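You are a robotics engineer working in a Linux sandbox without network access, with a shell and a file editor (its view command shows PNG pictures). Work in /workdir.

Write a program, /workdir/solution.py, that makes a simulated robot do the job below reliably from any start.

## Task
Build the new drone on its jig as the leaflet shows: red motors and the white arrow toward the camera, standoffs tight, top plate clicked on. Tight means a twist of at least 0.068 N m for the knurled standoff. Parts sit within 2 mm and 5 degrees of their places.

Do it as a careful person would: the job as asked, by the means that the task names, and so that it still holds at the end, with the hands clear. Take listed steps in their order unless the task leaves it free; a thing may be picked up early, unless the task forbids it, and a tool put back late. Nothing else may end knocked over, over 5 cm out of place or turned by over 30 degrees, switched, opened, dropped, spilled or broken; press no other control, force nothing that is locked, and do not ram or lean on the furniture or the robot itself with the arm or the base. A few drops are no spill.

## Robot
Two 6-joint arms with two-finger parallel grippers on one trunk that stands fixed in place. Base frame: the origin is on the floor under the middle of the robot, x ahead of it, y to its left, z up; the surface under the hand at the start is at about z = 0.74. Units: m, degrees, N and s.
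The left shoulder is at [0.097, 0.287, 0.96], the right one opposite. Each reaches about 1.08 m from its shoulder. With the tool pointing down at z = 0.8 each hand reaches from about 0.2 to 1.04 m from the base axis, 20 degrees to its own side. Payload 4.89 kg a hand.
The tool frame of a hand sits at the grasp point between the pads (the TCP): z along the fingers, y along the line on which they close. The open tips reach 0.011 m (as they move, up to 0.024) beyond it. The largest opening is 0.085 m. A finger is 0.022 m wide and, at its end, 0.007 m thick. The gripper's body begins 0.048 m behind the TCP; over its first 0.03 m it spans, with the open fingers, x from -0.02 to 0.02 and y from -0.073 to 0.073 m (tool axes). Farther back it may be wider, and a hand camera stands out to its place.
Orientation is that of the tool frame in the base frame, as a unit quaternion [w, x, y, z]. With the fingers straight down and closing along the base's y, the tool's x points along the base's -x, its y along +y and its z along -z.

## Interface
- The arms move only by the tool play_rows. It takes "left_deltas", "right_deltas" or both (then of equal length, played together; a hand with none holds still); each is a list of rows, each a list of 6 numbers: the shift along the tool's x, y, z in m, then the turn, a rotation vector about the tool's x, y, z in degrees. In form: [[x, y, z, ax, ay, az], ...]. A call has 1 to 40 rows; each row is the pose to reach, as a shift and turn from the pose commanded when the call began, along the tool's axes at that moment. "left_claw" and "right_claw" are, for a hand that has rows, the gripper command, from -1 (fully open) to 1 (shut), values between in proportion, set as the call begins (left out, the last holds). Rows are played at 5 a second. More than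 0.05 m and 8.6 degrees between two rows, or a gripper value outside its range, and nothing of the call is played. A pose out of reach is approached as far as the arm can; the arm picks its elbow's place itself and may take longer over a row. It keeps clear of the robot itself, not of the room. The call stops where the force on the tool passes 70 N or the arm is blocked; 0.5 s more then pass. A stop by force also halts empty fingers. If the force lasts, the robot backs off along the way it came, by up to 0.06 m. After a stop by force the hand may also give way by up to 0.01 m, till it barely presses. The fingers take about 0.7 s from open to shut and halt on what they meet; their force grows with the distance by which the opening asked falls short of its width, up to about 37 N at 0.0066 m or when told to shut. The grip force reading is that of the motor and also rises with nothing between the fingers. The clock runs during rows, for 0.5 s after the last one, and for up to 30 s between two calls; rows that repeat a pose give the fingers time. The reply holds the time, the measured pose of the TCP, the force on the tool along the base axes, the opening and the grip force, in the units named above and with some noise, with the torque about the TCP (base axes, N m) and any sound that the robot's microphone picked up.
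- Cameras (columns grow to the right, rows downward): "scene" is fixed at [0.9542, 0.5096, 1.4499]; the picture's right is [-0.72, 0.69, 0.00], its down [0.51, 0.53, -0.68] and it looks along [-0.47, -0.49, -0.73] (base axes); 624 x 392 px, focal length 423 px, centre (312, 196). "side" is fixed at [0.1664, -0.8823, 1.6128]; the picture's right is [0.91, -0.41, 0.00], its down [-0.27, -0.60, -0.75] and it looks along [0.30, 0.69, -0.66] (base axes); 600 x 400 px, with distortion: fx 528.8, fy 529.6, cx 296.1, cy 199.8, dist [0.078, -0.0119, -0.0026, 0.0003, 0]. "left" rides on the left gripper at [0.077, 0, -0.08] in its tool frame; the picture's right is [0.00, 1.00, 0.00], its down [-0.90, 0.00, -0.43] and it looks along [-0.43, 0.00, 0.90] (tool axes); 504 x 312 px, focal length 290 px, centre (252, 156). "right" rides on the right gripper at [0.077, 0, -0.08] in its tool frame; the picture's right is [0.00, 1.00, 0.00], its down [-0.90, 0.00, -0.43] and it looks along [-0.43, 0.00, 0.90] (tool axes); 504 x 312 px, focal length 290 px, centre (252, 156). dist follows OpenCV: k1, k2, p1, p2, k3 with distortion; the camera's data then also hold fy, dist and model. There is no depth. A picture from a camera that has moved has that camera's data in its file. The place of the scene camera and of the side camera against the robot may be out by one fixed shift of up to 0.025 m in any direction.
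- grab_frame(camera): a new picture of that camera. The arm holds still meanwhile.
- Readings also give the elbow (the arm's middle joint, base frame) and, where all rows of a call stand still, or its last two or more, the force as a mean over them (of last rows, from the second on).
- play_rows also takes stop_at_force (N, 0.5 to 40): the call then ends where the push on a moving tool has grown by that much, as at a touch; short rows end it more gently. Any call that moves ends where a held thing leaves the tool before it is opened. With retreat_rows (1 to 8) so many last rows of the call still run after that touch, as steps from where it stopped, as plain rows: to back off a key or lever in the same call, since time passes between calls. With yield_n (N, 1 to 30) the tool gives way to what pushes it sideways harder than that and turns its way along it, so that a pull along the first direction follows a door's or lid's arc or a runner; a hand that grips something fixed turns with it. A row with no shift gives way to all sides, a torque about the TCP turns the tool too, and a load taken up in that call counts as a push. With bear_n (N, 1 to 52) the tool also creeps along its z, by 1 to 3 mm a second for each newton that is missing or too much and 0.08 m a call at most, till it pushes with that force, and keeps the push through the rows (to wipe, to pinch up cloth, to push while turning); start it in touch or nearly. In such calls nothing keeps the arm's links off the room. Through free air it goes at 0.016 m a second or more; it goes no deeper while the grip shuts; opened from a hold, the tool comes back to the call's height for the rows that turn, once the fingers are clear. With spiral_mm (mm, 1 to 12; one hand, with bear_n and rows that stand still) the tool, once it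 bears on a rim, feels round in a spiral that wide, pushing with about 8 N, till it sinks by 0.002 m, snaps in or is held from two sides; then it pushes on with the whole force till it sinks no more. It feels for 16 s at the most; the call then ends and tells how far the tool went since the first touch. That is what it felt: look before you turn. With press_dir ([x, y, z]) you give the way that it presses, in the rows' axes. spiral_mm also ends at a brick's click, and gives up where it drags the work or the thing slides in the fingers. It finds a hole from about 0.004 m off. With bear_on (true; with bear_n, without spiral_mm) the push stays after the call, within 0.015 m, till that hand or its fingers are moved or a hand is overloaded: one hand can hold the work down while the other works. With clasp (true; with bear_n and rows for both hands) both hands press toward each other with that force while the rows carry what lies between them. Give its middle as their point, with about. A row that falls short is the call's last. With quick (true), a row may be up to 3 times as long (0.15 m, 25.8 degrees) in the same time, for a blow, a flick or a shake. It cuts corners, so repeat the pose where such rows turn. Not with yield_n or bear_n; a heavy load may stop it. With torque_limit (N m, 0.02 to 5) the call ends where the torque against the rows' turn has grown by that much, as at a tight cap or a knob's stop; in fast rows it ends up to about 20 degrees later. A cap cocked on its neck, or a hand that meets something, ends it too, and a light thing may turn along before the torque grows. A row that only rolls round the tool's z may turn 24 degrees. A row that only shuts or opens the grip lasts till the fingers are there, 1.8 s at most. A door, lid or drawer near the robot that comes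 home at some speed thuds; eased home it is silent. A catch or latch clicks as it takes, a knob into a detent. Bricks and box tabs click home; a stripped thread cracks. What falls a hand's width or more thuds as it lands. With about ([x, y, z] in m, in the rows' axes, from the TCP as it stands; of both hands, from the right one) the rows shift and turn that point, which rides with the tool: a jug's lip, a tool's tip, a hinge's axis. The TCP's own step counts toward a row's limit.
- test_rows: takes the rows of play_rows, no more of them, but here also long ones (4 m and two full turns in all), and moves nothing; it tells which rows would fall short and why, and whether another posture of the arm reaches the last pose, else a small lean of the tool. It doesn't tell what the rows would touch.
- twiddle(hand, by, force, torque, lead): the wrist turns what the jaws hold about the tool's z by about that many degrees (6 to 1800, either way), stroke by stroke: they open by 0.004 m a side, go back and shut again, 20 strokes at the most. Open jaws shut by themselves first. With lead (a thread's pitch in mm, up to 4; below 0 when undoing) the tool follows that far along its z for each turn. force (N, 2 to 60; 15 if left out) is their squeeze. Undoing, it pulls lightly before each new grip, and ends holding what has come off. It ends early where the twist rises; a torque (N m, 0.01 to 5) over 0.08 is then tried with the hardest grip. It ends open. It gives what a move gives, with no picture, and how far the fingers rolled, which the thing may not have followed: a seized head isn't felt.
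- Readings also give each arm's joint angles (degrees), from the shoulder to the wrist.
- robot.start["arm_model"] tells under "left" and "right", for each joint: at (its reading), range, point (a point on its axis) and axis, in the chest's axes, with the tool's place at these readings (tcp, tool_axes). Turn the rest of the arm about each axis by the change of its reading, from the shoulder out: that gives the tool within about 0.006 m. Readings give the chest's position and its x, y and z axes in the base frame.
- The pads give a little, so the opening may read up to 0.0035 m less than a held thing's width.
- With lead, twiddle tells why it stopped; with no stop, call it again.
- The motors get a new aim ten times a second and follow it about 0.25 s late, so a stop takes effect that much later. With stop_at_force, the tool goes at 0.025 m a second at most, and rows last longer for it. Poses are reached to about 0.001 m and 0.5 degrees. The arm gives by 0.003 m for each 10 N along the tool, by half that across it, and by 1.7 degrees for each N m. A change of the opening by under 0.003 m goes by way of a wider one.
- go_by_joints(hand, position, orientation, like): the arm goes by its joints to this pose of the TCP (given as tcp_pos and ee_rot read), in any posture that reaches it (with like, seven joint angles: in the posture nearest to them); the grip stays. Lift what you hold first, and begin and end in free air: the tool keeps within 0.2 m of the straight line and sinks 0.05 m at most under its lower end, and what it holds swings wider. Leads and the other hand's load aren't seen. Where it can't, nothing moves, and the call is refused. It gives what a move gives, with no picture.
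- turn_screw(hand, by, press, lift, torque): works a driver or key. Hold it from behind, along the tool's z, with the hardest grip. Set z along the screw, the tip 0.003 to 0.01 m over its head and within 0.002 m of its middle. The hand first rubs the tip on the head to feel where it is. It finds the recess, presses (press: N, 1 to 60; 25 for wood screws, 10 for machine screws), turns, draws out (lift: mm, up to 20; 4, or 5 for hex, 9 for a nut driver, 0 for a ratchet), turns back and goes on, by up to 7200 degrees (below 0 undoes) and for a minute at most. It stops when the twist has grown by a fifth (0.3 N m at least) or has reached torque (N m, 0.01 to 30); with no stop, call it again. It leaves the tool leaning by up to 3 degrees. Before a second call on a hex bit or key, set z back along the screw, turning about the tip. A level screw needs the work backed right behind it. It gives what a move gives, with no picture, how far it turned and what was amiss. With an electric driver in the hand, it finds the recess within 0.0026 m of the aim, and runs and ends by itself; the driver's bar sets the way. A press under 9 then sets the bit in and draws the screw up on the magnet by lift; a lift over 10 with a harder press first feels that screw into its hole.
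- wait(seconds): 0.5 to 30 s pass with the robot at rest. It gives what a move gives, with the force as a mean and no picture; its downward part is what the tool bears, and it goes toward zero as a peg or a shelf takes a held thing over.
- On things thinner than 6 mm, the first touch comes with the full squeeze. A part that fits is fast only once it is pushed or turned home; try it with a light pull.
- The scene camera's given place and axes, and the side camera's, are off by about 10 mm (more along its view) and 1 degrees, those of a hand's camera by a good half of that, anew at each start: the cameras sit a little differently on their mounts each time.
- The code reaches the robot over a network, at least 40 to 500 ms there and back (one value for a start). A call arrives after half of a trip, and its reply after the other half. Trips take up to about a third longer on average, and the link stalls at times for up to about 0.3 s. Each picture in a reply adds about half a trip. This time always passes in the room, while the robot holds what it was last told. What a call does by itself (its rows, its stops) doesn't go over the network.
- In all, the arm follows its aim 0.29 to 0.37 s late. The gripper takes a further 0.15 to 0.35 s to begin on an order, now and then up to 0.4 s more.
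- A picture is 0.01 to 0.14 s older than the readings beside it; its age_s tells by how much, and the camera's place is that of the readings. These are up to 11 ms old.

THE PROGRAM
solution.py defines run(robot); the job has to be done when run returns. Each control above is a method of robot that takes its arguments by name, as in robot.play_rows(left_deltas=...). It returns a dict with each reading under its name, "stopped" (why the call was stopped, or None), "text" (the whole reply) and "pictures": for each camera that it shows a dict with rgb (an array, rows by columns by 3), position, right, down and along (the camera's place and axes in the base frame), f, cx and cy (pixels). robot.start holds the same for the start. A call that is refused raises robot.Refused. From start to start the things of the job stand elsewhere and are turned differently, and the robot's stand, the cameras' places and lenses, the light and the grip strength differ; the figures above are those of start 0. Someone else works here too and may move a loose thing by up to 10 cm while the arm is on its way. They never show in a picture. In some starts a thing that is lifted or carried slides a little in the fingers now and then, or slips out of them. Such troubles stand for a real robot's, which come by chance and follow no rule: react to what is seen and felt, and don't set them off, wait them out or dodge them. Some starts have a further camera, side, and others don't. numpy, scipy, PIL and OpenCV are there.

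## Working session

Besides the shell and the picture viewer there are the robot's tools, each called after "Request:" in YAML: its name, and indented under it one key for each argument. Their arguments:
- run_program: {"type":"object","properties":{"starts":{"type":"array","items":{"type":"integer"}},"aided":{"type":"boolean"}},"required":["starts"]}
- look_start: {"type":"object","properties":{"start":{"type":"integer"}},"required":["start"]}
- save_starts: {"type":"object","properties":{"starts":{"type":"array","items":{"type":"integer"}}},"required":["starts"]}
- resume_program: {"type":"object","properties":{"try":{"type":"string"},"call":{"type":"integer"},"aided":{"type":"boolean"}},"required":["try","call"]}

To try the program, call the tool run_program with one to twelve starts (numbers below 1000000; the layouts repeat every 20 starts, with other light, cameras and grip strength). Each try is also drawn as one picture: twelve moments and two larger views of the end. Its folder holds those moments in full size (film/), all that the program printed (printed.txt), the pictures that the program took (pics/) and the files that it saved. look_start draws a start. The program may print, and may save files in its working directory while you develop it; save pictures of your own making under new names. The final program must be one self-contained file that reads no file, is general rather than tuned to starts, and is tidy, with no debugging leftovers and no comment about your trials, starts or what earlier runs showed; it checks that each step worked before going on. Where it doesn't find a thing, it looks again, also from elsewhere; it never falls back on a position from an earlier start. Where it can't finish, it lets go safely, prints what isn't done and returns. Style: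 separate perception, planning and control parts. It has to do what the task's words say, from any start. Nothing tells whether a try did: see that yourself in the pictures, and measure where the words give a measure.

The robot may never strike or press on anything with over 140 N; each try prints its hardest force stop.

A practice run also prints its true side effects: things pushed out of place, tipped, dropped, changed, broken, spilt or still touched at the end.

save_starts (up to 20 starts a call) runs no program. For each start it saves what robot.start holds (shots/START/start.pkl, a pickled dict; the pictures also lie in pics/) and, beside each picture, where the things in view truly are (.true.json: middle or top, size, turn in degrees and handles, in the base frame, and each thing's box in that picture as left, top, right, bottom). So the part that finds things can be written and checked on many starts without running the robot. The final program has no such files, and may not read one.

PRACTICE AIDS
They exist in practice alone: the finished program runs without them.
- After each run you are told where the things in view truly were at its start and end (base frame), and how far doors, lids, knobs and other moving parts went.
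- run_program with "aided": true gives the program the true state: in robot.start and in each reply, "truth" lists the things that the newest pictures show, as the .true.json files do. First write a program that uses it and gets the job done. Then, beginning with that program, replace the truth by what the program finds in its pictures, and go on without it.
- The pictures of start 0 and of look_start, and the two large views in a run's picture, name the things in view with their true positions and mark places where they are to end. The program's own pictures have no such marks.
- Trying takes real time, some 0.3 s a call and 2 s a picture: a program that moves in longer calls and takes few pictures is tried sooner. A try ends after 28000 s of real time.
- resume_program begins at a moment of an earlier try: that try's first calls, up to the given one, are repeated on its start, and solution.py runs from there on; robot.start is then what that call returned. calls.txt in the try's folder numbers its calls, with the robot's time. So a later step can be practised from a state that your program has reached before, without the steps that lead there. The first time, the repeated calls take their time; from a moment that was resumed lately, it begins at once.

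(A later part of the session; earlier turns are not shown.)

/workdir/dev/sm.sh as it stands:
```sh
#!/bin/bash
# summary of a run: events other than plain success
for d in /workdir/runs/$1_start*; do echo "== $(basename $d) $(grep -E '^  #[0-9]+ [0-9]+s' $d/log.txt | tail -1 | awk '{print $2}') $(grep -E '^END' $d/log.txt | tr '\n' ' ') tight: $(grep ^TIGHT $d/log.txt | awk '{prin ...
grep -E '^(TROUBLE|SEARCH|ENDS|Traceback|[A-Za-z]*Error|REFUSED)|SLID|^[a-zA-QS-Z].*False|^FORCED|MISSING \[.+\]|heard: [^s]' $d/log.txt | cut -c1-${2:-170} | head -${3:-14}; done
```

Request:
run_program:
  starts: [144,145,146,147,148,149,150,151,159,152,153,154]

```text
start 144: the program ran to its end; ended at 1434 s after 575 calls; force stops 0; side effects: none; picture: runs/029_start144/film.png
truly, at the start (base frame, m): bottom plate middle [0.441, 0.22, 0.763], turned -180.0 degrees; red motor arm middle [0.701, -0.186, 0.76], turned -79.0 degrees; red motor arm middle [0.644, 0.351, 0.76], turned 143.0 degrees; blue motor arm middle [0.543, 0.152, 0.76], turned -159.0 degrees; blue motor arm middle [0.722, -0.03, 0.76], turned -85.0 degrees; clamp plate middle [0.38, -0.055, 0.747], turned -123.0 degrees; flight controller middle [0.436, -0.184, 0.745], turned -154.0 degrees; knurled standoff middle [0.446, -0.111, 0.752], turned -109.0 degrees; knurled standoff middle [0.738, 0.058, 0.752], turned 93.0 degrees; knurled standoff middle [0.574, 0.277, 0.752], turned -24.0 degrees; knurled standoff middle [0.637, -0.268, 0.752], turned 103.0 degrees; top plate middle [0.538, -0.193, 0.751], turned -82.0 degrees; brown flat box right back ear middle [0.65, 0.493, 0.741], turned to 0.0 degrees (shut 90.0, open 0.0); brown flat box right lid wing middle [0.746,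 0.503, 0.741], turned to 0.0 degrees (shut 90.0, open 0.0); camera box middle [0.506, 0.375, 0.75], turned -85.0 degrees; brown flat box right side middle [0.555, 0.493, 0.741], turned to -0.0 degrees (shut 90.0, open 0.0)
truly, at the end (base frame, m): bottom plate middle [0.596, 0.0, 0.776], turned -90.0 degrees; red motor arm middle [0.549, -0.047, 0.787], turned -135.0 degrees; red motor arm middle [0.549, 0.048, 0.787], turned 135.0 degrees; blue motor arm middle [0.644, 0.048, 0.787], turned 45.0 degrees; blue motor arm middle [0.644, -0.047, 0.787], turned -45.0 degrees; clamp plate middle [0.596, 0.001, 0.779], turned -90.0 degrees; flight controller middle [0.597, 0.001, 0.781], turned -90.0 degrees; knurled standoff middle [0.575, -0.021, 0.786], turned -88.0 degrees; knurled standoff middle [0.617, -0.021, 0.786], turned 27.0 degrees; knurled standoff middle [0.618, 0.021, 0.786], turned 1.0 degrees; knurled standoff middle [0.576, 0.021, 0.786], turned 44.0 degrees; top plate middle [0.596, 0.0, 0.803], turned -90.0 degrees; brown flat box right front ear middle [0.458, 0.493, 0.741], turned to -0.0 degrees (shut 90.0, open 0.0); brown flat box inner wall middle [0.403, 0.6, 0.741], turned to -0.0 degrees (shut 90.0, open 0.0); brown flat box wall top middle [0.431, 0.6, 0.741], turned to -0.0 degrees (shut 90.0, open 0.0); brown flat box front wall middle [0.459, 0.6, 0.741], turned to -0.0 degrees (shut 90.0, open 0.0)
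truly, parts that move: brown flat box right back ear turns from 90 (shut) to 0 (open) degrees: 0 at the start, 0 to 0 on the way, 0 at the end; brown flat box right lid wing turns from 90 (shut) to 0 (open) degrees: 0 at the start, 0 to 0 on the way, 0 at the end; brown flat box right side turns from 90 (shut) to 0 (open) degrees: -0 at the start, -0 to -0 on the way, -0 at the end; brown flat box right front ear turns from 90 (shut) to 0 (open) degrees: -0 at the start, -0 to -0 on the way, -0 at the end; brown flat box inner wall turns from 90 (shut) to 0 (open) degrees: -0 at the start, -0 to -0 on the way, -0 at the end; brown flat box wall top turns from 90 (shut) to 0 (open) degrees: -0 at the start, -0 to -0 on the way, -0 at the end; brown flat box front wall turns from 90 (shut) to 0 (open) degrees: -0 at the start, -0 to -0 on the way, -0 at the end

start 145: the program ran to its end; ended at 1422 s after 573 calls; force stops 0; side effects: none; picture: runs/029_start145/film.png
truly, at the start (base frame, m): bottom plate middle [0.553, 0.111, 0.762], turned 104.0 degrees; red motor arm middle [0.828, -0.322, 0.76], turned -98.0 degrees; red motor arm middle [0.774, 0.213, 0.76], turned 77.0 degrees; blue motor arm middle [0.745, 0.089, 0.76], turned -168.0 degrees; blue motor arm middle [0.526, -0.331, 0.76], turned -172.0 degrees; clamp plate middle [0.69, -0.213, 0.755], turned -61.0 degrees; flight controller middle [0.469, -0.436, 0.745], turned 42.0 degrees; knurled standoff middle [0.725, -0.279, 0.752], turned 74.0 degrees; knurled standoff middle [0.633, -0.308, 0.752], turned 51.0 degrees; knurled standoff middle [0.822, 0.006, 0.752], turned -164.0 degrees; knurled standoff middle [0.784, -0.099, 0.76], turned -118.0 degrees; top plate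 middle [0.644, -0.407, 0.751], turned -174.0 degrees; camera box middle [0.606, 0.225, 0.75], turned -85.0 degrees; brown flat box right front ear middle [0.558, 0.343, 0.741], turned to -0.0 degrees (shut 90.0, open 0.0); brown flat box right side middle [0.655, 0.343, 0.741], turned to -0.0 degrees (shut 90.0, open 0.0); brown flat box right back ear middle [0.75, 0.343, 0.741], turned to 0.0 degrees (shut 90.0, open 0.0)
truly, at the end (base frame, m): bottom plate middle [0.695, -0.15, 0.776], turned -90.0 degrees; red motor arm middle [0.648, -0.198, 0.787], turned -135.0 degrees; red motor arm middle [0.648, -0.103, 0.787], turned 135.0 degrees; blue motor arm middle [0.743, -0.198, 0.787], turned -45.0 degrees; blue motor arm middle [0.743, -0.103, 0.787], turned 45.0 degrees; clamp plate middle [0.695, -0.15, 0.779], turned -90.0 degrees; flight controller middle [0.695, -0.15, 0.781], turned -90.0 degrees; knurled standoff middle [0.675, -0.129, 0.786], turned 16.0 degrees; knurled standoff middle [0.717, -0.129, 0.786], turned 73.0 degrees; knurled standoff middle [0.675, -0.171, 0.786], turned -143.0 degrees; knurled standoff middle [0.717, -0.171, 0.786], turned 180.0 degrees; top plate middle [0.696, -0.15, 0.803], turned -90.0 degrees; brown flat box inner wall middle [0.503, 0.45, 0.741], turned to -0.0 degrees (shut 90.0, open 0.0); brown flat box left front ear middle [0.558, 0.557, 0.741], turned to -0.0 degrees (shut 90.0, open 0.0); brown flat box right front ear middle [0.558, 0.343, 0.741], turned to -0.0 degrees (shut 90.0, open 0.0); brown flat box left side middle [0.655, 0.557, 0.741], turned to -0.0 degrees (shut 90.0, open 0.0)
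truly, parts that move: brown flat box right front ear turns from 90 (shut) to 0 (open) degrees: -0 at the start, -0 to -0 on the way, -0 at the end; brown flat box right side turns from 90 (shut) to 0 (open) degrees: -0 at the start, -0 to -0 on the way, -0 at the end; brown flat box right back ear turns from 90 (shut) to 0 (open) degrees: 0 at the start, 0 to 0 on the way, 0 at the end; brown flat box inner wall turns from 90 (shut) to 0 (open) degrees: -0 at the start, -0 to -0 on the way, -0 at the end; brown flat box wall top turns from 90 (shut) to 0 (open) degrees: -0 at the start, -0 to -0 on the way, -0 at the end; brown flat box left front ear turns from 90 (shut) to 0 (open) degrees: -0 at the start, -0 to -0 on the way, -0 at the end; brown flat box front wall turns from 90 (shut) to 0 (open) degrees: -0 at the start, -0 to -0 on the way, -0 at the end; brown flat box right lid wing turns from 90 (shut) to 0 (open) degrees: 0 at the start, 0 to 0 on the way, 0 at the end

start 146: the program ran to its end; ended at 1399 s after 588 calls; force stops 0; side effects: none; picture: runs/029_start146/film.png
truly, at the start (base frame, m): bottom plate middle [0.692, 0.046, 0.757], turned -176.0 degrees; red motor arm middle [0.706, -0.421, 0.76], turned 58.0 degrees; red motor arm middle [0.84, -0.079, 0.76], turned 57.0 degrees; blue motor arm middle [0.806, 0.198, 0.76], turned -84.0 degrees; blue motor arm middle [0.833, -0.323, 0.76], turned -94.0 degrees; clamp plate middle [0.73, -0.152, 0.755], turned 144.0 degrees; flight controller middle [0.712, -0.23, 0.745], turned 111.0 degrees; knurled standoff middle [0.535, -0.197, 0.752], turned -106.0 degrees; knurled standoff middle [0.562, -0.166, 0.752], turned 16.0 degrees; knurled standoff middle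 [0.583, -0.371, 0.752], turned -144.0 degrees; knurled standoff middle [0.563, -0.125, 0.752], turned -81.0 degrees; top plate middle [0.604, -0.283, 0.751], turned -167.0 degrees; camera box middle [0.606, 0.275, 0.75], turned -85.0 degrees; brown flat box right front ear middle [0.558, 0.393, 0.741], turned to -0.0 degrees (shut 90.0, open 0.0); brown flat box right side middle [0.655, 0.393, 0.741], turned to -0.0 degrees (shut 90.0, open 0.0); brown flat box right back ear middle [0.75, 0.394, 0.741], turned to 0.0 degrees (shut 90.0, open 0.0)
truly, at the end (base frame, m): bottom plate middle [0.695, -0.099, 0.776], turned -90.0 degrees; red motor arm middle [0.648, -0.052, 0.787], turned 135.0 degrees; red motor arm middle [0.648, -0.147, 0.787], turned -135.0 degrees; blue motor arm middle [0.744, -0.147, 0.787], turned -45.0 degrees; blue motor arm middle [0.744, -0.052, 0.787], turned 45.0 degrees; clamp plate middle [0.696, -0.099, 0.779], turned 180.0 degrees; flight controller middle [0.696, -0.099, 0.781], turned -90.0 degrees; knurled standoff middle [0.675, -0.078, 0.786], turned -163.0 degrees; knurled standoff middle [0.675, -0.12, 0.786], turned 40.0 degrees; knurled standoff middle [0.717, -0.078, 0.786], turned -120.0 degrees; knurled standoff middle [0.717, -0.12, 0.786], turned -139.0 degrees; top plate middle [0.696, -0.099, 0.803], turned -90.0 degrees; brown flat box inner wall middle [0.503, 0.5, 0.741], turned to -0.0 degrees (shut 90.0, open 0.0); brown flat box wall top middle [0.531, 0.5, 0.741], turned to -0.0 degrees (shut 90.0, open 0.0); brown flat box front wall middle [0.559, 0.5, 0.741], turned to -0.0 degrees (shut 90.0, open 0.0); brown flat box left front ear middle [0.558, 0.607, 0.741], turned to -0.0 degrees (shut 90.0, open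 0.0)
truly, parts that move: brown flat box right front ear turns from 90 (shut) to 0 (open) degrees: -0 at the start, -0 to -0 on the way, -0 at the end; brown flat box right side turns from 90 (shut) to 0 (open) degrees: -0 at the start, -0 to -0 on the way, -0 at the end; brown flat box right back ear turns from 90 (shut) to 0 (open) degrees: 0 at the start, 0 to 0 on the way, 0 at the end; brown flat box inner wall turns from 90 (shut) to 0 (open) degrees: -0 at the start, -0 to -0 on the way, -0 at the end; brown flat box wall top turns from 90 (shut) to 0 (open) degrees: -0 at the start, -0 to -0 on the way, -0 at the end; brown flat box front wall turns from 90 (shut) to 0 (open) degrees: -0 at the start, -0 to -0 on the way, -0 at the end; brown flat box left front ear turns from 90 (shut) to 0 (open) degrees: -0 at the start, -0 to -0 on the way, -0 at the end; brown flat box right lid wing turns from 90 (shut) to 0 (open) degrees: 0 at the start, 0 to 0 on the way, 0 at the end

start 147: the program ran to its end; ended at 1238 s after 543 calls; force stops 0; side effects: none; picture: runs/029_start147/film.png
truly, at the start (base frame, m): bottom plate middle [0.425, 0.289, 0.752], turned 13.0 degrees; red motor arm middle [0.645, -0.233, 0.76], turned -102.0 degrees; red motor arm middle [0.854, 0.267, 0.76], turned 137.0 degrees; blue motor arm middle [0.778, -0.039, 0.76], turned -74.0 degrees; blue motor arm middle [0.752, -0.221, 0.76], turned 88.0 degrees; clamp plate middle [0.623, -0.119, 0.753], turned 147.0 degrees; flight controller middle [0.579, -0.261, 0.745], turned 54.0 degrees; knurled standoff middle [0.694, 0.069, 0.76], turned -71.0 degrees; knurled standoff middle [0.539, 0.149, 0.752], turned 57.0 degrees; knurled standoff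 middle [0.687, 0.031, 0.76], turned -57.0 degrees; knurled standoff middle [0.632, 0.215, 0.752], turned -150.0 degrees; top plate middle [0.441, -0.196, 0.751], turned 108.0 degrees; camera box middle [0.556, 0.375, 0.75], turned -85.0 degrees; brown flat box right side middle [0.605, 0.493, 0.741], turned to -0.0 degrees (shut 90.0, open 0.0); brown flat box right back ear middle [0.7, 0.493, 0.741], turned to 0.0 degrees (shut 90.0, open 0.0); brown flat box right front ear middle [0.508, 0.493, 0.741], turned to -0.0 degrees (shut 90.0, open 0.0)
truly, at the end (base frame, m): bottom plate middle [0.646, 0.0, 0.776], turned -90.0 degrees; red motor arm middle [0.598, -0.047, 0.787], turned -135.0 degrees; red motor arm middle [0.598, 0.048, 0.787], turned 135.0 degrees; blue motor arm middle [0.693, -0.047, 0.787], turned -45.0 degrees; blue motor arm middle [0.693, 0.048, 0.787], turned 45.0 degrees; clamp plate middle [0.646, 0.0, 0.779], turned 179.0 degrees; flight controller middle [0.646, 0.001, 0.781], turned -91.0 degrees; knurled standoff middle [0.625, 0.021, 0.786], turned -129.0 degrees; knurled standoff middle [0.667, -0.021, 0.786], turned -3.0 degrees; knurled standoff middle [0.625, -0.021, 0.786], turned -37.0 degrees; knurled standoff middle [0.667, 0.021, 0.786], turned -129.0 degrees; top plate middle [0.646, 0.0, 0.803], turned 90.0 degrees; brown flat box inner wall middle [0.453, 0.6, 0.741], turned to -0.0 degrees (shut 90.0, open 0.0); brown flat box right front ear middle [0.508, 0.493, 0.741], turned to -0.0 degrees (shut 90.0, open 0.0); brown flat box wall top middle [0.481, 0.6, 0.741], turned to -0.0 degrees (shut 90.0, open 0.0); brown flat box front wall middle [0.509, 0.6, 0.741], turned to -0.0 degrees (shut 90.0, open 0.0)
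truly, parts that move: brown flat box right side turns from 90 (shut) to 0 (open) degrees: -0 at the start, -0 to -0 on the way, -0 at the end; brown flat box right back ear turns from 90 (shut) to 0 (open) degrees: 0 at the start, 0 to 0 on the way, 0 at the end; brown flat box right front ear turns from 90 (shut) to 0 (open) degrees: -0 at the start, -0 to -0 on the way, -0 at the end; brown flat box inner wall turns from 90 (shut) to 0 (open) degrees: -0 at the start, -0 to -0 on the way, -0 at the end; brown flat box wall top turns from 90 (shut) to 0 (open) degrees: -0 at the start, -0 to -0 on the way, -0 at the end; brown flat box front wall turns from 90 (shut) to 0 (open) degrees: -0 at the start, -0 to -0 on the way, -0 at the end; brown flat box right lid wing turns from 90 (shut) to 0 (open) degrees: 0 at the start, 0 to 0 on the way, 0 at the end; brown flat box lid flap turns from 90 (shut) to 0 (open) degrees: 0 at the start, 0 to 0 on the way, 0 at the end

start 148: the program ran to its end; ended at 1248 s after 538 calls; force stops 0; side effects: none; picture: runs/029_start148/film.png
truly, at the start (base frame, m): bottom plate middle [0.459, 0.319, 0.762], turned 89.0 degrees; red motor arm middle [0.687, -0.091, 0.76], turned -126.0 degrees; red motor arm middle [0.734, 0.175, 0.76], turned 88.0 degrees; blue motor arm middle [0.57, 0.177, 0.76], turned 1.0 degrees; blue motor arm middle [0.769, -0.184, 0.76], turned -2.0 degrees; clamp plate middle [0.395, -0.07, 0.747], turned -93.0 degrees; flight controller middle [0.46, 0.136, 0.745], turned -156.0 degrees; knurled standoff middle [0.548, 0.053, 0.76], turned 38.0 degrees; knurled standoff middle [0.533, 0.016, 0.76], turned 176.0 degrees; knurled standoff middle [0.67, 0.27, 0.752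], turned 63.0 degrees; knurled standoff middle [0.377, 0.07, 0.752], turned 13.0 degrees; top plate middle [0.533, -0.198, 0.751], turned 27.0 degrees; camera box middle [0.506, 0.425, 0.75], turned -85.0 degrees; brown flat box right side middle [0.555, 0.543, 0.741], turned to -0.0 degrees (shut 90.0, open 0.0); brown flat box right back ear middle [0.65, 0.543, 0.741], turned to 0.0 degrees (shut 90.0, open 0.0); brown flat box right front ear middle [0.458, 0.543, 0.741], turned to -0.0 degrees (shut 90.0, open 0.0)
truly, at the end (base frame, m): bottom plate middle [0.596, 0.05, 0.776], turned -90.0 degrees; red motor arm middle [0.549, 0.002, 0.787], turned -135.0 degrees; red motor arm middle [0.549, 0.097, 0.787], turned 135.0 degrees; blue motor arm middle [0.644, 0.002, 0.787], turned -45.0 degrees; blue motor arm middle [0.644, 0.097, 0.787], turned 45.0 degrees; clamp plate middle [0.596, 0.05, 0.779], turned -90.0 degrees; flight controller middle [0.597, 0.05, 0.781], turned -90.0 degrees; knurled standoff middle [0.576, 0.029, 0.786], turned 62.0 degrees; knurled standoff middle [0.575, 0.071, 0.786], turned 114.0 degrees; knurled standoff middle [0.617, 0.071, 0.786], turned 82.0 degrees; knurled standoff middle [0.618, 0.029, 0.786], turned -47.0 degrees; top plate middle [0.596, 0.05, 0.803], turned 90.0 degrees; brown flat box right front ear middle [0.458, 0.543, 0.741], turned to -0.0 degrees (shut 90.0, open 0.0); camera box middle [0.506, 0.425, 0.75], turned -85.0 degrees; brown flat box inner wall middle [0.403, 0.65, 0.741], turned to -0.0 degrees (shut 90.0, open 0.0); brown flat box wall top middle [0.431, 0.65, 0.741], turned to -0.0 degrees (shut 90.0, open 0.0)
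truly, parts that move: brown flat box right side turns from 90 (shut) to 0 (open) degrees: -0 at the start, -0 to -0 on the way, -0 at the end; brown flat box right back ear turns from 90 (shut) to 0 (open) degrees: 0 at the start, 0 to 0 on the way, 0 at the end; brown flat box right front ear turns from 90 (shut) to 0 (open) degrees: -0 at the start, -0 to -0 on the way, -0 at the end; brown flat box inner wall turns from 90 (shut) to 0 (open) degrees: -0 at the start, -0 to -0 on the way, -0 at the end; brown flat box wall top turns from 90 (shut) to 0 (open) degrees: -0 at the start, -0 to -0 on the way, -0 at the end; brown flat box right lid wing turns from 90 (shut) to 0 (open) degrees: 0 at the start, 0 to 0 on the way, 0 at the end

start 149: the program ran to its end; ended at 1195 s after 510 calls; force stops 0; side effects: none; picture: runs/029_start149/film.png
truly, at the start (base frame, m): bottom plate middle [0.497, 0.155, 0.763], turned 58.0 degrees; red motor arm middle [0.534, -0.401, 0.76], turned 111.0 degrees; red motor arm middle [0.757, 0.191, 0.76], turned -97.0 degrees; blue motor arm middle [0.787, 0.053, 0.76], turned 88.0 degrees; blue motor arm middle [0.698, -0.265, 0.76], turned 8.0 degrees; clamp plate middle [0.783, -0.392, 0.747], turned -143.0 degrees; flight controller middle [0.507, 0.052, 0.745], turned 4.0 degrees; knurled standoff middle [0.701, 0.146, 0.752], turned -160.0 degrees; knurled standoff middle [0.701, 0.104, 0.752], turned -45.0 degrees; knurled standoff middle [0.529, -0.131, 0.745], turned -95.0 degrees; knurled standoff middle [0.796, -0.064, 0.752], turned -136.0 degrees; top plate middle [0.498, -0.205, 0.751], turned 132.0 degrees; camera box middle [0.556, 0.275, 0.75], turned -85.0 degrees; brown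 flat box right back ear middle [0.7, 0.393, 0.741], turned to 0.0 degrees (shut 90.0, open 0.0); brown flat box right side middle [0.605, 0.393, 0.741], turned to -0.0 degrees (shut 90.0, open 0.0); drone leaflet middle [0.945, -0.112, 0.873], turned -89.0 degrees
truly, at the end (base frame, m): bottom plate middle [0.645, -0.1, 0.776], turned -90.0 degrees; red motor arm middle [0.598, -0.147, 0.787], turned -135.0 degrees; red motor arm middle [0.598, -0.053, 0.787], turned 135.0 degrees; blue motor arm middle [0.693, -0.148, 0.787], turned -45.0 degrees; blue motor arm middle [0.693, -0.053, 0.787], turned 45.0 degrees; clamp plate middle [0.646, -0.1, 0.779], turned 179.0 degrees; flight controller middle [0.646, -0.1, 0.781], turned -90.0 degrees; knurled standoff middle [0.667, -0.079, 0.786], turned -137.0 degrees; knurled standoff middle [0.625, -0.079, 0.786], turned -104.0 degrees; knurled standoff middle [0.667, -0.121, 0.786], turned -155.0 degrees; knurled standoff middle [0.625, -0.121, 0.786], turned -116.0 degrees; top plate middle [0.646, -0.1, 0.803], turned 90.0 degrees; brown flat box inner wall middle [0.453, 0.5, 0.741], turned to -0.0 degrees (shut 90.0, open 0.0); brown flat box wall top middle [0.481, 0.5, 0.741], turned to -0.0 degrees (shut 90.0, open 0.0); brown flat box front wall middle [0.509, 0.5, 0.741], turned to -0.0 degrees (shut 90.0, open 0.0); brown flat box left front ear middle [0.508, 0.607, 0.741], turned to -0.0 degrees (shut 90.0, open 0.0)
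truly, parts that move: brown flat box right back ear turns from 90 (shut) to 0 (open) degrees: 0 at the start, 0 to 0 on the way, 0 at the end; brown flat box right side turns from 90 (shut) to 0 (open) degrees: -0 at the start, -0 to -0 on the way, -0 at the end; brown flat box inner wall turns from 90 (shut) to 0 (open) degrees: -0 at the start, -0 to -0 on the way, -0 at the end; brown flat box wall top turns from 90 (shut) to 0 (open) degrees: -0 at the start, -0 to -0 on the way, -0 at the end; brown flat box front wall turns from 90 (shut) to 0 (open) degrees: -0 at the start, -0 to -0 on the way, -0 at the end; brown flat box left front ear turns from 90 (shut) to 0 (open) degrees: -0 at the start, -0 to -0 on the way, -0 at the end; brown flat box right front ear turns from 90 (shut) to 0 (open) degrees: -0 at the start, -0 to -0 on the way, -0 at the end; brown flat box right lid wing turns from 90 (shut) to 0 (open) degrees: 0 at the start, 0 to 0 on the way, 0 at the end

start 150: the program ran to its end; ended at 1251 s after 499 calls; force stops 0; side effects: none; picture: runs/029_start150/film.png
truly, at the start (base frame, m): bottom plate middle [0.585, 0.267, 0.764], turned 33.0 degrees; red motor arm middle [0.673, -0.144, 0.76], turned -85.0 degrees; red motor arm middle [0.777, 0.031, 0.76], turned 106.0 degrees; blue motor arm middle [0.424, 0.187, 0.76], turned 86.0 degrees; blue motor arm middle [0.766, -0.163, 0.76], turned -105.0 degrees; clamp plate middle [0.486, -0.195, 0.759], turned -90.0 degrees; flight controller middle [0.447, -0.223, 0.745], turned -170.0 degrees; knurled standoff middle [0.501, 0.231, 0.752], turned -99.0 degrees; knurled standoff middle [0.432, 0.007, 0.752], turned -44.0 degrees; knurled standoff middle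 [0.56, -0.24, 0.752], turned -37.0 degrees; knurled standoff middle [0.769, 0.174, 0.752], turned -36.0 degrees; top plate middle [0.492, -0.079, 0.751], turned -13.0 degrees; camera box middle [0.556, 0.425, 0.75], turned -85.0 degrees; brown flat box right side middle [0.605, 0.543, 0.741], turned to -0.0 degrees (shut 90.0, open 0.0); brown flat box right back ear middle [0.7, 0.543, 0.741], turned to 0.0 degrees (shut 90.0, open 0.0); timer cover middle [0.716, -0.55, 0.777], turned -90.0 degrees
truly, at the end (base frame, m): bottom plate middle [0.646, 0.05, 0.776], turned -90.0 degrees; red motor arm middle [0.599, 0.098, 0.787], turned 135.0 degrees; red motor arm middle [0.599, 0.003, 0.787], turned -135.0 degrees; blue motor arm middle [0.694, 0.098, 0.787], turned 45.0 degrees; blue motor arm middle [0.694, 0.002, 0.787], turned -45.0 degrees; clamp plate middle [0.646, 0.05, 0.779], turned -90.0 degrees; flight controller middle [0.646, 0.05, 0.781], turned -90.0 degrees; knurled standoff middle [0.625, 0.071, 0.786], turned -159.0 degrees; knurled standoff middle [0.667, 0.029, 0.786], turned -103.0 degrees; knurled standoff middle [0.667, 0.071, 0.786], turned -15.0 degrees; knurled standoff middle [0.625, 0.029, 0.786], turned -15.0 degrees; top plate middle [0.646, 0.05, 0.803], turned -90.0 degrees; brown flat box right front ear middle [0.508, 0.543, 0.741], turned to -0.0 degrees (shut 90.0, open 0.0); brown flat box inner wall middle [0.453, 0.65, 0.741], turned to -0.0 degrees (shut 90.0, open 0.0); brown flat box wall top middle [0.481, 0.65, 0.741], turned to -0.0 degrees (shut 90.0, open 0.0); camera box middle [0.556, 0.425, 0.75], turned -85.0 degrees
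truly, parts that move: brown flat box right side turns from 90 (shut) to 0 (open) degrees: -0 at the start, -0 to -0 on the way, -0 at the end; brown flat box right back ear turns from 90 (shut) to 0 (open) degrees: 0 at the start, 0 to 0 on the way, 0 at the end; brown flat box right front ear turns from 90 (shut) to 0 (open) degrees: -0 at the start, -0 to -0 on the way, -0 at the end; brown flat box inner wall turns from 90 (shut) to 0 (open) degrees: -0 at the start, -0 to -0 on the way, -0 at the end; brown flat box wall top turns from 90 (shut) to 0 (open) degrees: -0 at the start, -0 to -0 on the way, -0 at the end; brown flat box right lid wing turns from 90 (shut) to 0 (open) degrees: 0 at the start, 0 to 0 on the way, 0 at the end

start 151: the program ran to its end; ended at 1343 s after 552 calls; force stops 0; side effects: none; picture: runs/029_start151/film.png
truly, at the start (base frame, m): bottom plate middle [0.54, -0.036, 0.758], turned -86.0 degrees; red motor arm middle [0.715, -0.178, 0.76], turned 83.0 degrees; red motor arm middle [0.804, 0.293, 0.76], turned -126.0 degrees; blue motor arm middle [0.78, 0.173, 0.76], turned 29.0 degrees; blue motor arm middle [0.835, -0.171, 0.76], turned 79.0 degrees; clamp plate middle [0.525, -0.152, 0.747], turned -165.0 degrees; flight controller middle [0.609, -0.273, 0.745], turned 25.0 degrees; knurled standoff middle [0.695, 0.025, 0.76], turned 41.0 degrees; knurled standoff middle [0.534, -0.209, 0.752], turned 31.0 degrees; knurled standoff middle [0.545, 0.299, 0.752], turned -180.0 degrees; knurled standoff middle [0.834, 0.03, 0.752], turned 136.0 degrees; top plate middle [0.632, -0.15, 0.751], turned 178.0 degrees; camera box middle [0.606, 0.375, 0.75], turned -85.0 degrees; brown flat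 box right side middle [0.655, 0.493, 0.741], turned to -0.0 degrees (shut 90.0, open 0.0); brown flat box right back ear middle [0.75, 0.494, 0.741], turned to 0.0 degrees (shut 90.0, open 0.0); brown flat box right front ear middle [0.558, 0.493, 0.741], turned to -0.0 degrees (shut 90.0, open 0.0)
truly, at the end (base frame, m): bottom plate middle [0.696, 0.001, 0.776], turned -90.0 degrees; red motor arm middle [0.649, 0.048, 0.787], turned 135.0 degrees; red motor arm middle [0.649, -0.047, 0.787], turned -135.0 degrees; blue motor arm middle [0.744, 0.048, 0.787], turned 45.0 degrees; blue motor arm middle [0.744, -0.047, 0.787], turned -45.0 degrees; clamp plate middle [0.696, 0.001, 0.779], turned 180.0 degrees; flight controller middle [0.696, 0.001, 0.781], turned -91.0 degrees; knurled standoff middle [0.675, 0.022, 0.786], turned -15.0 degrees; knurled standoff middle [0.676, -0.02, 0.786], turned -4.0 degrees; knurled standoff middle [0.717, 0.022, 0.786], turned -155.0 degrees; knurled standoff middle [0.718, -0.02, 0.786], turned 76.0 degrees; top plate middle [0.696, 0.001, 0.803], turned 90.0 degrees; brown flat box inner wall middle [0.502, 0.6, 0.741], turned to -0.0 degrees (shut 90.0, open 0.0); brown flat box wall top middle [0.53, 0.6, 0.741], turned to -0.0 degrees (shut 90.0, open 0.0); brown flat box right front ear middle [0.558, 0.493, 0.741], turned to -0.0 degrees (shut 90.0, open 0.0); brown flat box front wall middle [0.559, 0.6, 0.741], turned to -0.0 degrees (shut 90.0, open 0.0)
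truly, parts that move: brown flat box right side turns from 90 (shut) to 0 (open) degrees: -0 at the start, -0 to -0 on the way, -0 at the end; brown flat box right back ear turns from 90 (shut) to 0 (open) degrees: 0 at the start, 0 to 0 on the way, 0 at the end; brown flat box right front ear turns from 90 (shut) to 0 (open) degrees: -0 at the start, -0 to -0 on the way, -0 at the end; brown flat box inner wall turns from 90 (shut) to 0 (open) degrees: -0 at the start, -0 to -0 on the way, -0 at the end; brown flat box wall top turns from 90 (shut) to 0 (open) degrees: -0 at the start, -0 to -0 on the way, -0 at the end; brown flat box front wall turns from 90 (shut) to 0 (open) degrees: -0 at the start, -0 to -0 on the way, -0 at the end; brown flat box right lid wing turns from 90 (shut) to 0 (open) degrees: 0 at the start, 0 to 0 on the way, 0 at the end

start 159: the program ran to its end; ended at 1213 s after 521 calls; force stops 0; side effects: none; picture: runs/029_start159/film.png
truly, at the start (base frame, m): bottom plate middle [0.334, 0.227, 0.752], turned -177.0 degrees; red motor arm middle [0.52, -0.228, 0.76], turned -179.0 degrees; red motor arm middle [0.469, 0.149, 0.76], turned 31.0 degrees; blue motor arm middle [0.721, 0.337, 0.76], turned -105.0 degrees; blue motor arm middle [0.59, 0.212, 0.76], turned 108.0 degrees; clamp plate middle [0.361, -0.129, 0.758], turned 18.0 degrees; knurled standoff middle [0.394, -0.056, 0.752], turned -115.0 degrees; knurled standoff middle [0.419, 0.069, 0.752], turned 102.0 degrees; knurled standoff middle [0.318, 0.032, 0.752], turned -128.0 degrees; knurled standoff middle [0.429, -0.287, 0.752], turned 177.0 degrees; top plate middle [0.649, -0.143, 0.752], turned -146.0 degrees; brown flat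 box right back ear middle [0.6, 0.493, 0.741], turned to 0.0 degrees (shut 90.0, open 0.0); camera box middle [0.456, 0.375, 0.75], turned -85.0 degrees; brown flat box right side middle [0.505, 0.493, 0.741], turned to -0.0 degrees (shut 90.0, open 0.0); brown flat box right lid wing middle [0.696, 0.503, 0.741], turned to 0.0 degrees (shut 90.0, open 0.0); brown flat box right front ear middle [0.408, 0.493, 0.741], turned to -0.0 degrees (shut 90.0, open 0.0)
truly, at the end (base frame, m): bottom plate middle [0.546, 0.0, 0.776], turned -90.0 degrees; red motor arm middle [0.499, -0.047, 0.787], turned -135.0 degrees; red motor arm middle [0.499, 0.048, 0.787], turned 135.0 degrees; blue motor arm middle [0.594, -0.047, 0.787], turned -45.0 degrees; blue motor arm middle [0.594, 0.047, 0.787], turned 45.0 degrees; clamp plate middle [0.547, 0.0, 0.779], turned 0.0 degrees; knurled standoff middle [0.525, -0.021, 0.786], turned -98.0 degrees; knurled standoff middle [0.526, 0.021, 0.786], turned 43.0 degrees; knurled standoff middle [0.567, -0.021, 0.786], turned 169.0 degrees; knurled standoff middle [0.568, 0.021, 0.786], turned -162.0 degrees; top plate middle [0.546, 0.0, 0.803], turned -91.0 degrees; brown flat box right front ear middle [0.408, 0.493, 0.741], turned to -0.0 degrees (shut 90.0, open 0.0); brown flat box front wall middle [0.409, 0.6, 0.741], turned to -0.0 degrees (shut 90.0, open 0.0); brown flat box wall top middle [0.381, 0.6, 0.741], turned to -0.0 degrees (shut 90.0, open 0.0); brown flat box inner wall middle [0.353, 0.6, 0.741], turned to -0.0 degrees (shut 90.0, open 0.0); brown flat box right side middle [0.505, 0.493, 0.741], turned to -0.0 degrees (shut 90.0, open 0.0)
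truly, parts that move: brown flat box right back ear turns from 90 (shut) to 0 (open) degrees: 0 at the start, 0 to 0 on the way, 0 at the end; brown flat box right side turns from 90 (shut) to 0 (open) degrees: -0 at the start, -0 to -0 on the way, -0 at the end; brown flat box right lid wing turns from 90 (shut) to 0 (open) degrees: 0 at the start, 0 to 0 on the way, 0 at the end; brown flat box right front ear turns from 90 (shut) to 0 (open) degrees: -0 at the start, -0 to -0 on the way, -0 at the end; brown flat box front wall turns from 90 (shut) to 0 (open) degrees: -0 at the start, -0 to -0 on the way, -0 at the end; brown flat box wall top turns from 90 (shut) to 0 (open) degrees: -0 at the start, -0 to -0 on the way, -0 at the end; brown flat box inner wall turns from 90 (shut) to 0 (open) degrees: -0 at the start, -0 to -0 on the way, -0 at the end; brown flat box back wall turns from 90 (shut) to 0 (open) degrees: -0 at the start, -0 to -0 on the way, -0 at the end

start 152: the program ran to its end; ended at 1386 s after 602 calls; force stops 0; side effects: none; picture: runs/029_start152/film.png
truly, at the start (base frame, m): bottom plate middle [0.474, 0.156, 0.76], turned -109.0 degrees; red motor arm middle [0.524, -0.169, 0.76], turned 162.0 degrees; red motor arm middle [0.73, 0.307, 0.76], turned 162.0 degrees; blue motor arm middle [0.661, 0.097, 0.76], turned -151.0 degrees; blue motor arm middle [0.709, -0.265, 0.76], turned 52.0 degrees; clamp plate middle [0.505, -0.281, 0.759], turned -29.0 degrees; flight controller middle [0.475, -0.082, 0.745], turned -167.0 degrees; knurled standoff middle [0.657, 0.246, 0.752], turned -179.0 degrees; knurled standoff middle [0.415, -0.284, 0.752], turned -175.0 degrees; knurled standoff middle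 [0.683, -0.061, 0.76], turned -81.0 degrees; knurled standoff middle [0.762, 0.11, 0.752], turned -101.0 degrees; top plate middle [0.611, -0.293, 0.751], turned 174.0 degrees; camera box middle [0.556, 0.325, 0.75], turned -85.0 degrees; brown flat box right side middle [0.605, 0.443, 0.741], turned to -0.0 degrees (shut 90.0, open 0.0); brown flat box right back ear middle [0.7, 0.443, 0.741], turned to 0.0 degrees (shut 90.0, open 0.0); brown flat box right front ear middle [0.508, 0.443, 0.741], turned to -0.0 degrees (shut 90.0, open 0.0)
truly, at the end (base frame, m): bottom plate middle [0.646, -0.05, 0.776], turned -90.0 degrees; red motor arm middle [0.599, -0.097, 0.787], turned -135.0 degrees; red motor arm middle [0.599, -0.002, 0.787], turned 135.0 degrees; blue motor arm middle [0.694, -0.097, 0.787], turned -45.0 degrees; blue motor arm middle [0.694, -0.002, 0.787], turned 45.0 degrees; clamp plate middle [0.646, -0.049, 0.779], turned 0.0 degrees; flight controller middle [0.646, -0.049, 0.781], turned -90.0 degrees; knurled standoff middle [0.626, -0.029, 0.786], turned 123.0 degrees; knurled standoff middle [0.668, -0.029, 0.786], turned -148.0 degrees; knurled standoff middle [0.625, -0.071, 0.786], turned -55.0 degrees; knurled standoff middle [0.667, -0.071, 0.786], turned -160.0 degrees; top plate middle [0.646, -0.05, 0.803], turned 90.0 degrees; brown flat box inner wall middle [0.453, 0.55, 0.741], turned to -0.0 degrees (shut 90.0, open 0.0); brown flat box wall top middle [0.481, 0.55, 0.741], turned to -0.0 degrees (shut 90.0, open 0.0); brown flat box front wall middle [0.509, 0.55, 0.741], turned to -0.0 degrees (shut 90.0, open 0.0); brown flat box right front ear middle [0.508, 0.443, 0.741], turned to -0.0 degrees (shut 90.0, open 0.0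)
truly, parts that move: brown flat box right side turns from 90 (shut) to 0 (open) degrees: -0 at the start, -0 to -0 on the way, -0 at the end; brown flat box right back ear turns from 90 (shut) to 0 (open) degrees: 0 at the start, 0 to 0 on the way, 0 at the end; brown flat box right front ear turns from 90 (shut) to 0 (open) degrees: -0 at the start, -0 to -0 on the way, -0 at the end; brown flat box inner wall turns from 90 (shut) to 0 (open) degrees: -0 at the start, -0 to -0 on the way, -0 at the end; brown flat box wall top turns from 90 (shut) to 0 (open) degrees: -0 at the start, -0 to -0 on the way, -0 at the end; brown flat box front wall turns from 90 (shut) to 0 (open) degrees: -0 at the start, -0 to -0 on the way, -0 at the end; brown flat box right lid wing turns from 90 (shut) to 0 (open) degrees: 0 at the start, 0 to 0 on the way, 0 at the end

start 153: the program ran to its end; ended at 1284 s after 504 calls; force stops 0; side effects: none; picture: runs/029_start153/film.png
truly, at the start (base frame, m): bottom plate middle [0.795, 0.254, 0.752], turned 95.0 degrees; red motor arm middle [0.534, -0.209, 0.76], turned -155.0 degrees; red motor arm middle [0.829, 0.004, 0.76], turned 81.0 degrees; blue motor arm middle [0.487, 0.165, 0.76], turned -78.0 degrees; blue motor arm middle [0.822, -0.243, 0.76], turned 89.0 degrees; clamp plate middle [0.522, -0.112, 0.747], turned 108.0 degrees; flight controller middle [0.659, -0.316, 0.745], turned 35.0 degrees; knurled standoff middle [0.802, 0.142, 0.752], turned -64.0 degrees; knurled standoff middle [0.671, 0.154, 0.752], turned 177.0 degrees; knurled standoff middle [0.557, 0.134, 0.752], turned -143.0 degrees; knurled standoff middle [0.843, -0.162, 0.752], turned -150.0 degrees; top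 plate middle [0.738, -0.231, 0.751], turned -110.0 degrees; camera box middle [0.606, 0.325, 0.75], turned -85.0 degrees; brown flat box right front ear middle [0.558, 0.443, 0.741], turned to -0.0 degrees (shut 90.0, open 0.0); brown flat box right side middle [0.655, 0.443, 0.741], turned to -0.0 degrees (shut 90.0, open 0.0); brown flat box right back ear middle [0.75, 0.443, 0.741], turned to 0.0 degrees (shut 90.0, open 0.0)
truly, at the end (base frame, m): bottom plate middle [0.696, -0.05, 0.776], turned -90.0 degrees; red motor arm middle [0.649, -0.097, 0.787], turned -135.0 degrees; red motor arm middle [0.649, -0.002, 0.787], turned 135.0 degrees; blue motor arm middle [0.744, -0.003, 0.787], turned 45.0 degrees; blue motor arm middle [0.743, -0.098, 0.787], turned -45.0 degrees; clamp plate middle [0.696, -0.05, 0.779], turned 90.0 degrees; flight controller middle [0.697, -0.05, 0.781], turned -90.0 degrees; knurled standoff middle [0.675, -0.071, 0.786], turned -41.0 degrees; knurled standoff middle [0.675, -0.029, 0.786], turned 118.0 degrees; knurled standoff middle [0.717, -0.071, 0.786], turned 159.0 degrees; knurled standoff middle [0.717, -0.029, 0.786], turned -126.0 degrees; top plate middle [0.696, -0.05, 0.803], turned -91.0 degrees; brown flat box inner wall middle [0.503, 0.55, 0.741], turned to -0.0 degrees (shut 90.0, open 0.0); brown flat box wall top middle [0.531, 0.55, 0.741], turned to -0.0 degrees (shut 90.0, open 0.0); brown flat box front wall middle [0.559, 0.55, 0.741], turned to -0.0 degrees (shut 90.0, open 0.0); brown flat box right front ear middle [0.558, 0.443, 0.741], turned to -0.0 degrees (shut 90.0, open 0.0)
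truly, parts that move: brown flat box right front ear turns from 90 (shut) to 0 (open) degrees: -0 at the start, -0 to -0 on the way, -0 at the end; brown flat box right side turns from 90 (shut) to 0 (open) degrees: -0 at the start, -0 to -0 on the way, -0 at the end; brown flat box right back ear turns from 90 (shut) to 0 (open) degrees: 0 at the start, 0 to 0 on the way, 0 at the end; brown flat box inner wall turns from 90 (shut) to 0 (open) degrees: -0 at the start, -0 to -0 on the way, -0 at the end; brown flat box wall top turns from 90 (shut) to 0 (open) degrees: -0 at the start, -0 to -0 on the way, -0 at the end; brown flat box front wall turns from 90 (shut) to 0 (open) degrees: -0 at the start, -0 to -0 on the way, -0 at the end; brown flat box right lid wing turns from 90 (shut) to 0 (open) degrees: 0 at the start, 0 to 0 on the way, 0 at the end; brown flat box lid turns from 90 (shut) to 0 (open) degrees: 0 at the start, 0 to 0 on the way, 0 at the end

start 154: the program ran to its end; ended at 1263 s after 561 calls; force stops 0; side effects: none; picture: runs/029_start154/film.png
truly, at the start (base frame, m): bottom plate middle [0.5, 0.315, 0.762], turned 116.0 degrees; red motor arm middle [0.657, -0.113, 0.76], turned 82.0 degrees; red motor arm middle [0.731, 0.38, 0.76], turned -172.0 degrees; blue motor arm middle [0.694, 0.244, 0.76], turned 138.0 degrees; blue motor arm middle [0.479, -0.069, 0.76], turned -119.0 degrees; clamp plate middle [0.576, -0.138, 0.747], turned -172.0 degrees; flight controller middle [0.588, -0.073, 0.745], turned 35.0 degrees; knurled standoff middle [0.783, 0.073, 0.752], turned 72.0 degrees; knurled standoff middle [0.547, 0.168, 0.745], turned -2.0 degrees; knurled standoff middle [0.514, 0.039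, 0.752], turned 32.0 degrees; knurled standoff middle [0.778, -0.002, 0.752], turned -25.0 degrees; top plate middle [0.751, -0.16, 0.751], turned 12.0 degrees; brown flat box right side middle [0.605, 0.543, 0.741], turned to -0.0 degrees (shut 90.0, open 0.0); camera box middle [0.556, 0.425, 0.75], turned -85.0 degrees; brown flat box right back ear middle [0.7, 0.543, 0.741], turned to 0.0 degrees (shut 90.0, open 0.0); brown flat box right front ear middle [0.508, 0.543, 0.741], turned to -0.0 degrees (shut 90.0, open 0.0)
truly, at the end (base frame, m): bottom plate middle [0.645, 0.051, 0.776], turned -90.0 degrees; red motor arm middle [0.598, 0.098, 0.787], turned 135.0 degrees; red motor arm middle [0.598, 0.003, 0.787], turned -135.0 degrees; blue motor arm middle [0.693, 0.098, 0.787], turned 45.0 degrees; blue motor arm middle [0.693, 0.003, 0.787], turned -45.0 degrees; clamp plate middle [0.646, 0.05, 0.779], turned -180.0 degrees; flight controller middle [0.646, 0.051, 0.781], turned -90.0 degrees; knurled standoff middle [0.667, 0.072, 0.786], turned 95.0 degrees; knurled standoff middle [0.667, 0.03, 0.786], turned -12.0 degrees; knurled standoff middle [0.625, 0.072, 0.786], turned -30.0 degrees; knurled standoff middle [0.625, 0.03, 0.786], turned -4.0 degrees; top plate middle [0.646, 0.051, 0.803], turned 90.0 degrees; brown flat box right front ear middle [0.508, 0.543, 0.741], turned to -0.0 degrees (shut 90.0, open 0.0); brown flat box inner wall middle [0.453, 0.65, 0.741], turned to -0.0 degrees (shut 90.0, open 0.0); brown flat box wall top middle [0.481, 0.65, 0.741], turned to -0.0 degrees (shut 90.0, open 0.0); camera box middle [0.556, 0.425, 0.75], turned -85.0 degrees
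truly, parts that move: brown flat box right side turns from 90 (shut) to 0 (open) degrees: -0 at the start, -0 to -0 on the way, -0 at the end; brown flat box right back ear turns from 90 (shut) to 0 (open) degrees: 0 at the start, 0 to 0 on the way, 0 at the end; brown flat box right front ear turns from 90 (shut) to 0 (open) degrees: -0 at the start, -0 to -0 on the way, -0 at the end; brown flat box inner wall turns from 90 (shut) to 0 (open) degrees: -0 at the start, -0 to -0 on the way, -0 at the end; brown flat box wall top turns from 90 (shut) to 0 (open) degrees: -0 at the start, -0 to -0 on the way, -0 at the end; brown flat box right lid wing turns from 90 (shut) to 0 (open) degrees: 0 at the start, 0 to 0 on the way, 0 at the end; brown flat box front wall turns from 90 (shut) to 0 (open) degrees: -0 at the start, -0 to -0 on the way, -0 at the end
```

```bash
cd /workdir
rm -rf dev/src_029; cp -r /tmp/src_029 dev/src_029; diff -r src /tmp/src_029 && echo same; bash dev/sm.sh 029; for d in runs/029_start*; do echo -n "$(basename $d) rolls: "; grep '^ROLL' $d/log.txt | awk '{printf "%s/%s ", $4,$5}' ; echo " snap: $(grep -c snap $d/log.txt)"; done
```

```text
same
== 029_start144 1434s END 12  tight: 137s 139s 132s 143s 
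== 029_start145 1422s END 12  tight: 129s 137s 128s 136s 
TROUBLE the fingers missed the standoff
== 029_start146 1399s END 12  tight: 144s 143s 133s 142s 
CHECK red motor arm False [1.11 3.48 2.29]
CHECK blue motor arm False [1.21 3.94 2.61]
== 029_start147 1238s END 12  tight: 132s 139s 130s 140s 
measure blue motor arm [ 104.74 -289.48   -0.32][88.63 -0.14 -0.57] -> False [ 104.74 -289.48   -0.32][88.63 -0.14 -0.57] [0.01, 0.05, 0.08]
== 029_start148 1248s END 12  tight: 127s 135s 137s 136s 
follow bottom plate SLID pin [-0.  -0.5  0.5  0.1 -3.6  0.1] 0.77 free [-0.1 -0.5  0.5  0.3 -3.3  0.1] 0.79 
follow red motor arm SLID pin [-0.6 -0.3  0.4 -0.3 -3.9  1.3] 0.73 free [-0.6 -0.3  0.3 -0.4 -3.6  1.3] 0.72 
== 029_start149 1195s ENDS True END 12  tight: 124s 132s 124s 133s 
ENDS True
== 029_start150 1251s END 12  tight: 130s 139s 128s 136s 
== 029_start151 1343s END 12  tight: 136s 148s 137s 154s 
TROUBLE the right hand stopped on its way: stopped in row 1 (right hand): the held thing left the tool; the commanded pose is now the measured one
SEARCH blue motor arm [ 842.3 -131.8  810. ]
== 029_start152 1386s END 12  tight: 130s 138s 131s 137s 
TROUBLE the right hand stopped on its way: stopped in row 15 (right hand): the held thing left the tool; the commanded pose is now the measured one
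SEARCH red motor arm [ 560.2 -129.   845.1]
SEARCH red motor arm [ 471.35102232 -177.8273688   759.3979537 ]
measure red motor arm [-115.75 -159.77    0.31][147.73   0.16  -0.54] -> False [-115.75 -159.77    0.31][147.73   0.16  -0.54] [0.01, 0.07, 0.01]
TROUBLE the right hand stopped on its way: stopped in row 9 (right hand): the held thing left the tool; the commanded pose is now the measured one
SEARCH blue motor arm [727.1 -87.6 838.1]
== 029_start153 1284s END 12  tight: 136s 142s 137s 141s 
measure blue motor arm [ 125.73 -261.16   -0.34][89.66 -0.23 -1.05] -> False [ 125.73 -261.16   -0.34][89.66 -0.23 -1.05] [0.03, 0.05, 0.07]
follow flight controller SLID pin [-0.5 -0.5  4.1 -0.   0.8 -0.3] 0.72 free [-1.3 -0.6  5.  -0.1  1.2 -0.5] 0.76 
== 029_start154 1263s ENDS True END 12  tight: 125s 133s 124s 133s 
ENDS True
== 029_start159 1213s END 12  tight: 123s 132s 123s 129s 
jig [545.99  -0.07 739.71][0.03 0.   0.  ] ['jig', 'rack', 'stand', 'block', 'leaflet', 'camera box'] MISSING ['flight controller']
SEARCH flight controller None
029_start144 rolls: False/43 True/2 True/11 False/43 True/1 True/18 False/43 True/1 True/9 False/44 True/1 True/10  snap: 1
029_start145 rolls: False/43 True/6 True/11 False/43 True/1 True/25 False/44 True/1 True/16 False/43 True/8 True/5  snap: 1
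029_start146 rolls: False/44 True/8 False/34 False/44 True/8 False/34 False/43 True/7 False/34 False/43 True/10 False/34  snap: 1
029_start147 rolls: False/43 True/9 False/34 False/43 True/7 False/34 False/44 True/8 False/34 False/43 True/7 False/34  snap: 1
029_start148 rolls: False/44 True/5 True/7 False/44 True/7 True/12 False/43 True/7 True/6 False/44 True/7 True/11  snap: 1
029_start149 rolls: False/43 True/11 True/8 False/44 True/8 True/10 False/43 True/8 True/12 False/44 True/7 True/7  snap: 1
029_start150 rolls: False/43 True/8 True/12 False/44 True/5 True/8 False/43 True/8 True/10 False/44 True/8 True/12  snap: 1
029_start151 rolls: False/43 True/7 False/34 False/43 True/10 False/34 False/43 True/8 False/34 False/43 True/12 False/34  snap: 1
029_start152 rolls: False/43 True/10 False/34 False/44 True/7 False/34 False/44 True/10 False/34 False/44 True/7 False/34  snap: 1
029_start153 rolls: False/44 True/8 False/34 False/43 True/8 False/34 False/43 True/10 False/34 False/44 True/8 False/34  snap: 1
029_start154 rolls: False/43 True/9 True/12 False/43 True/6 True/8 False/43 True/8 True/17 False/44 True/8 True/11  snap: 1
029_start159 rolls: False/43 True/8 True/8 False/43 True/8 True/10 False/43 True/5 True/7 False/43 True/7 True/7  snap: 1
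```

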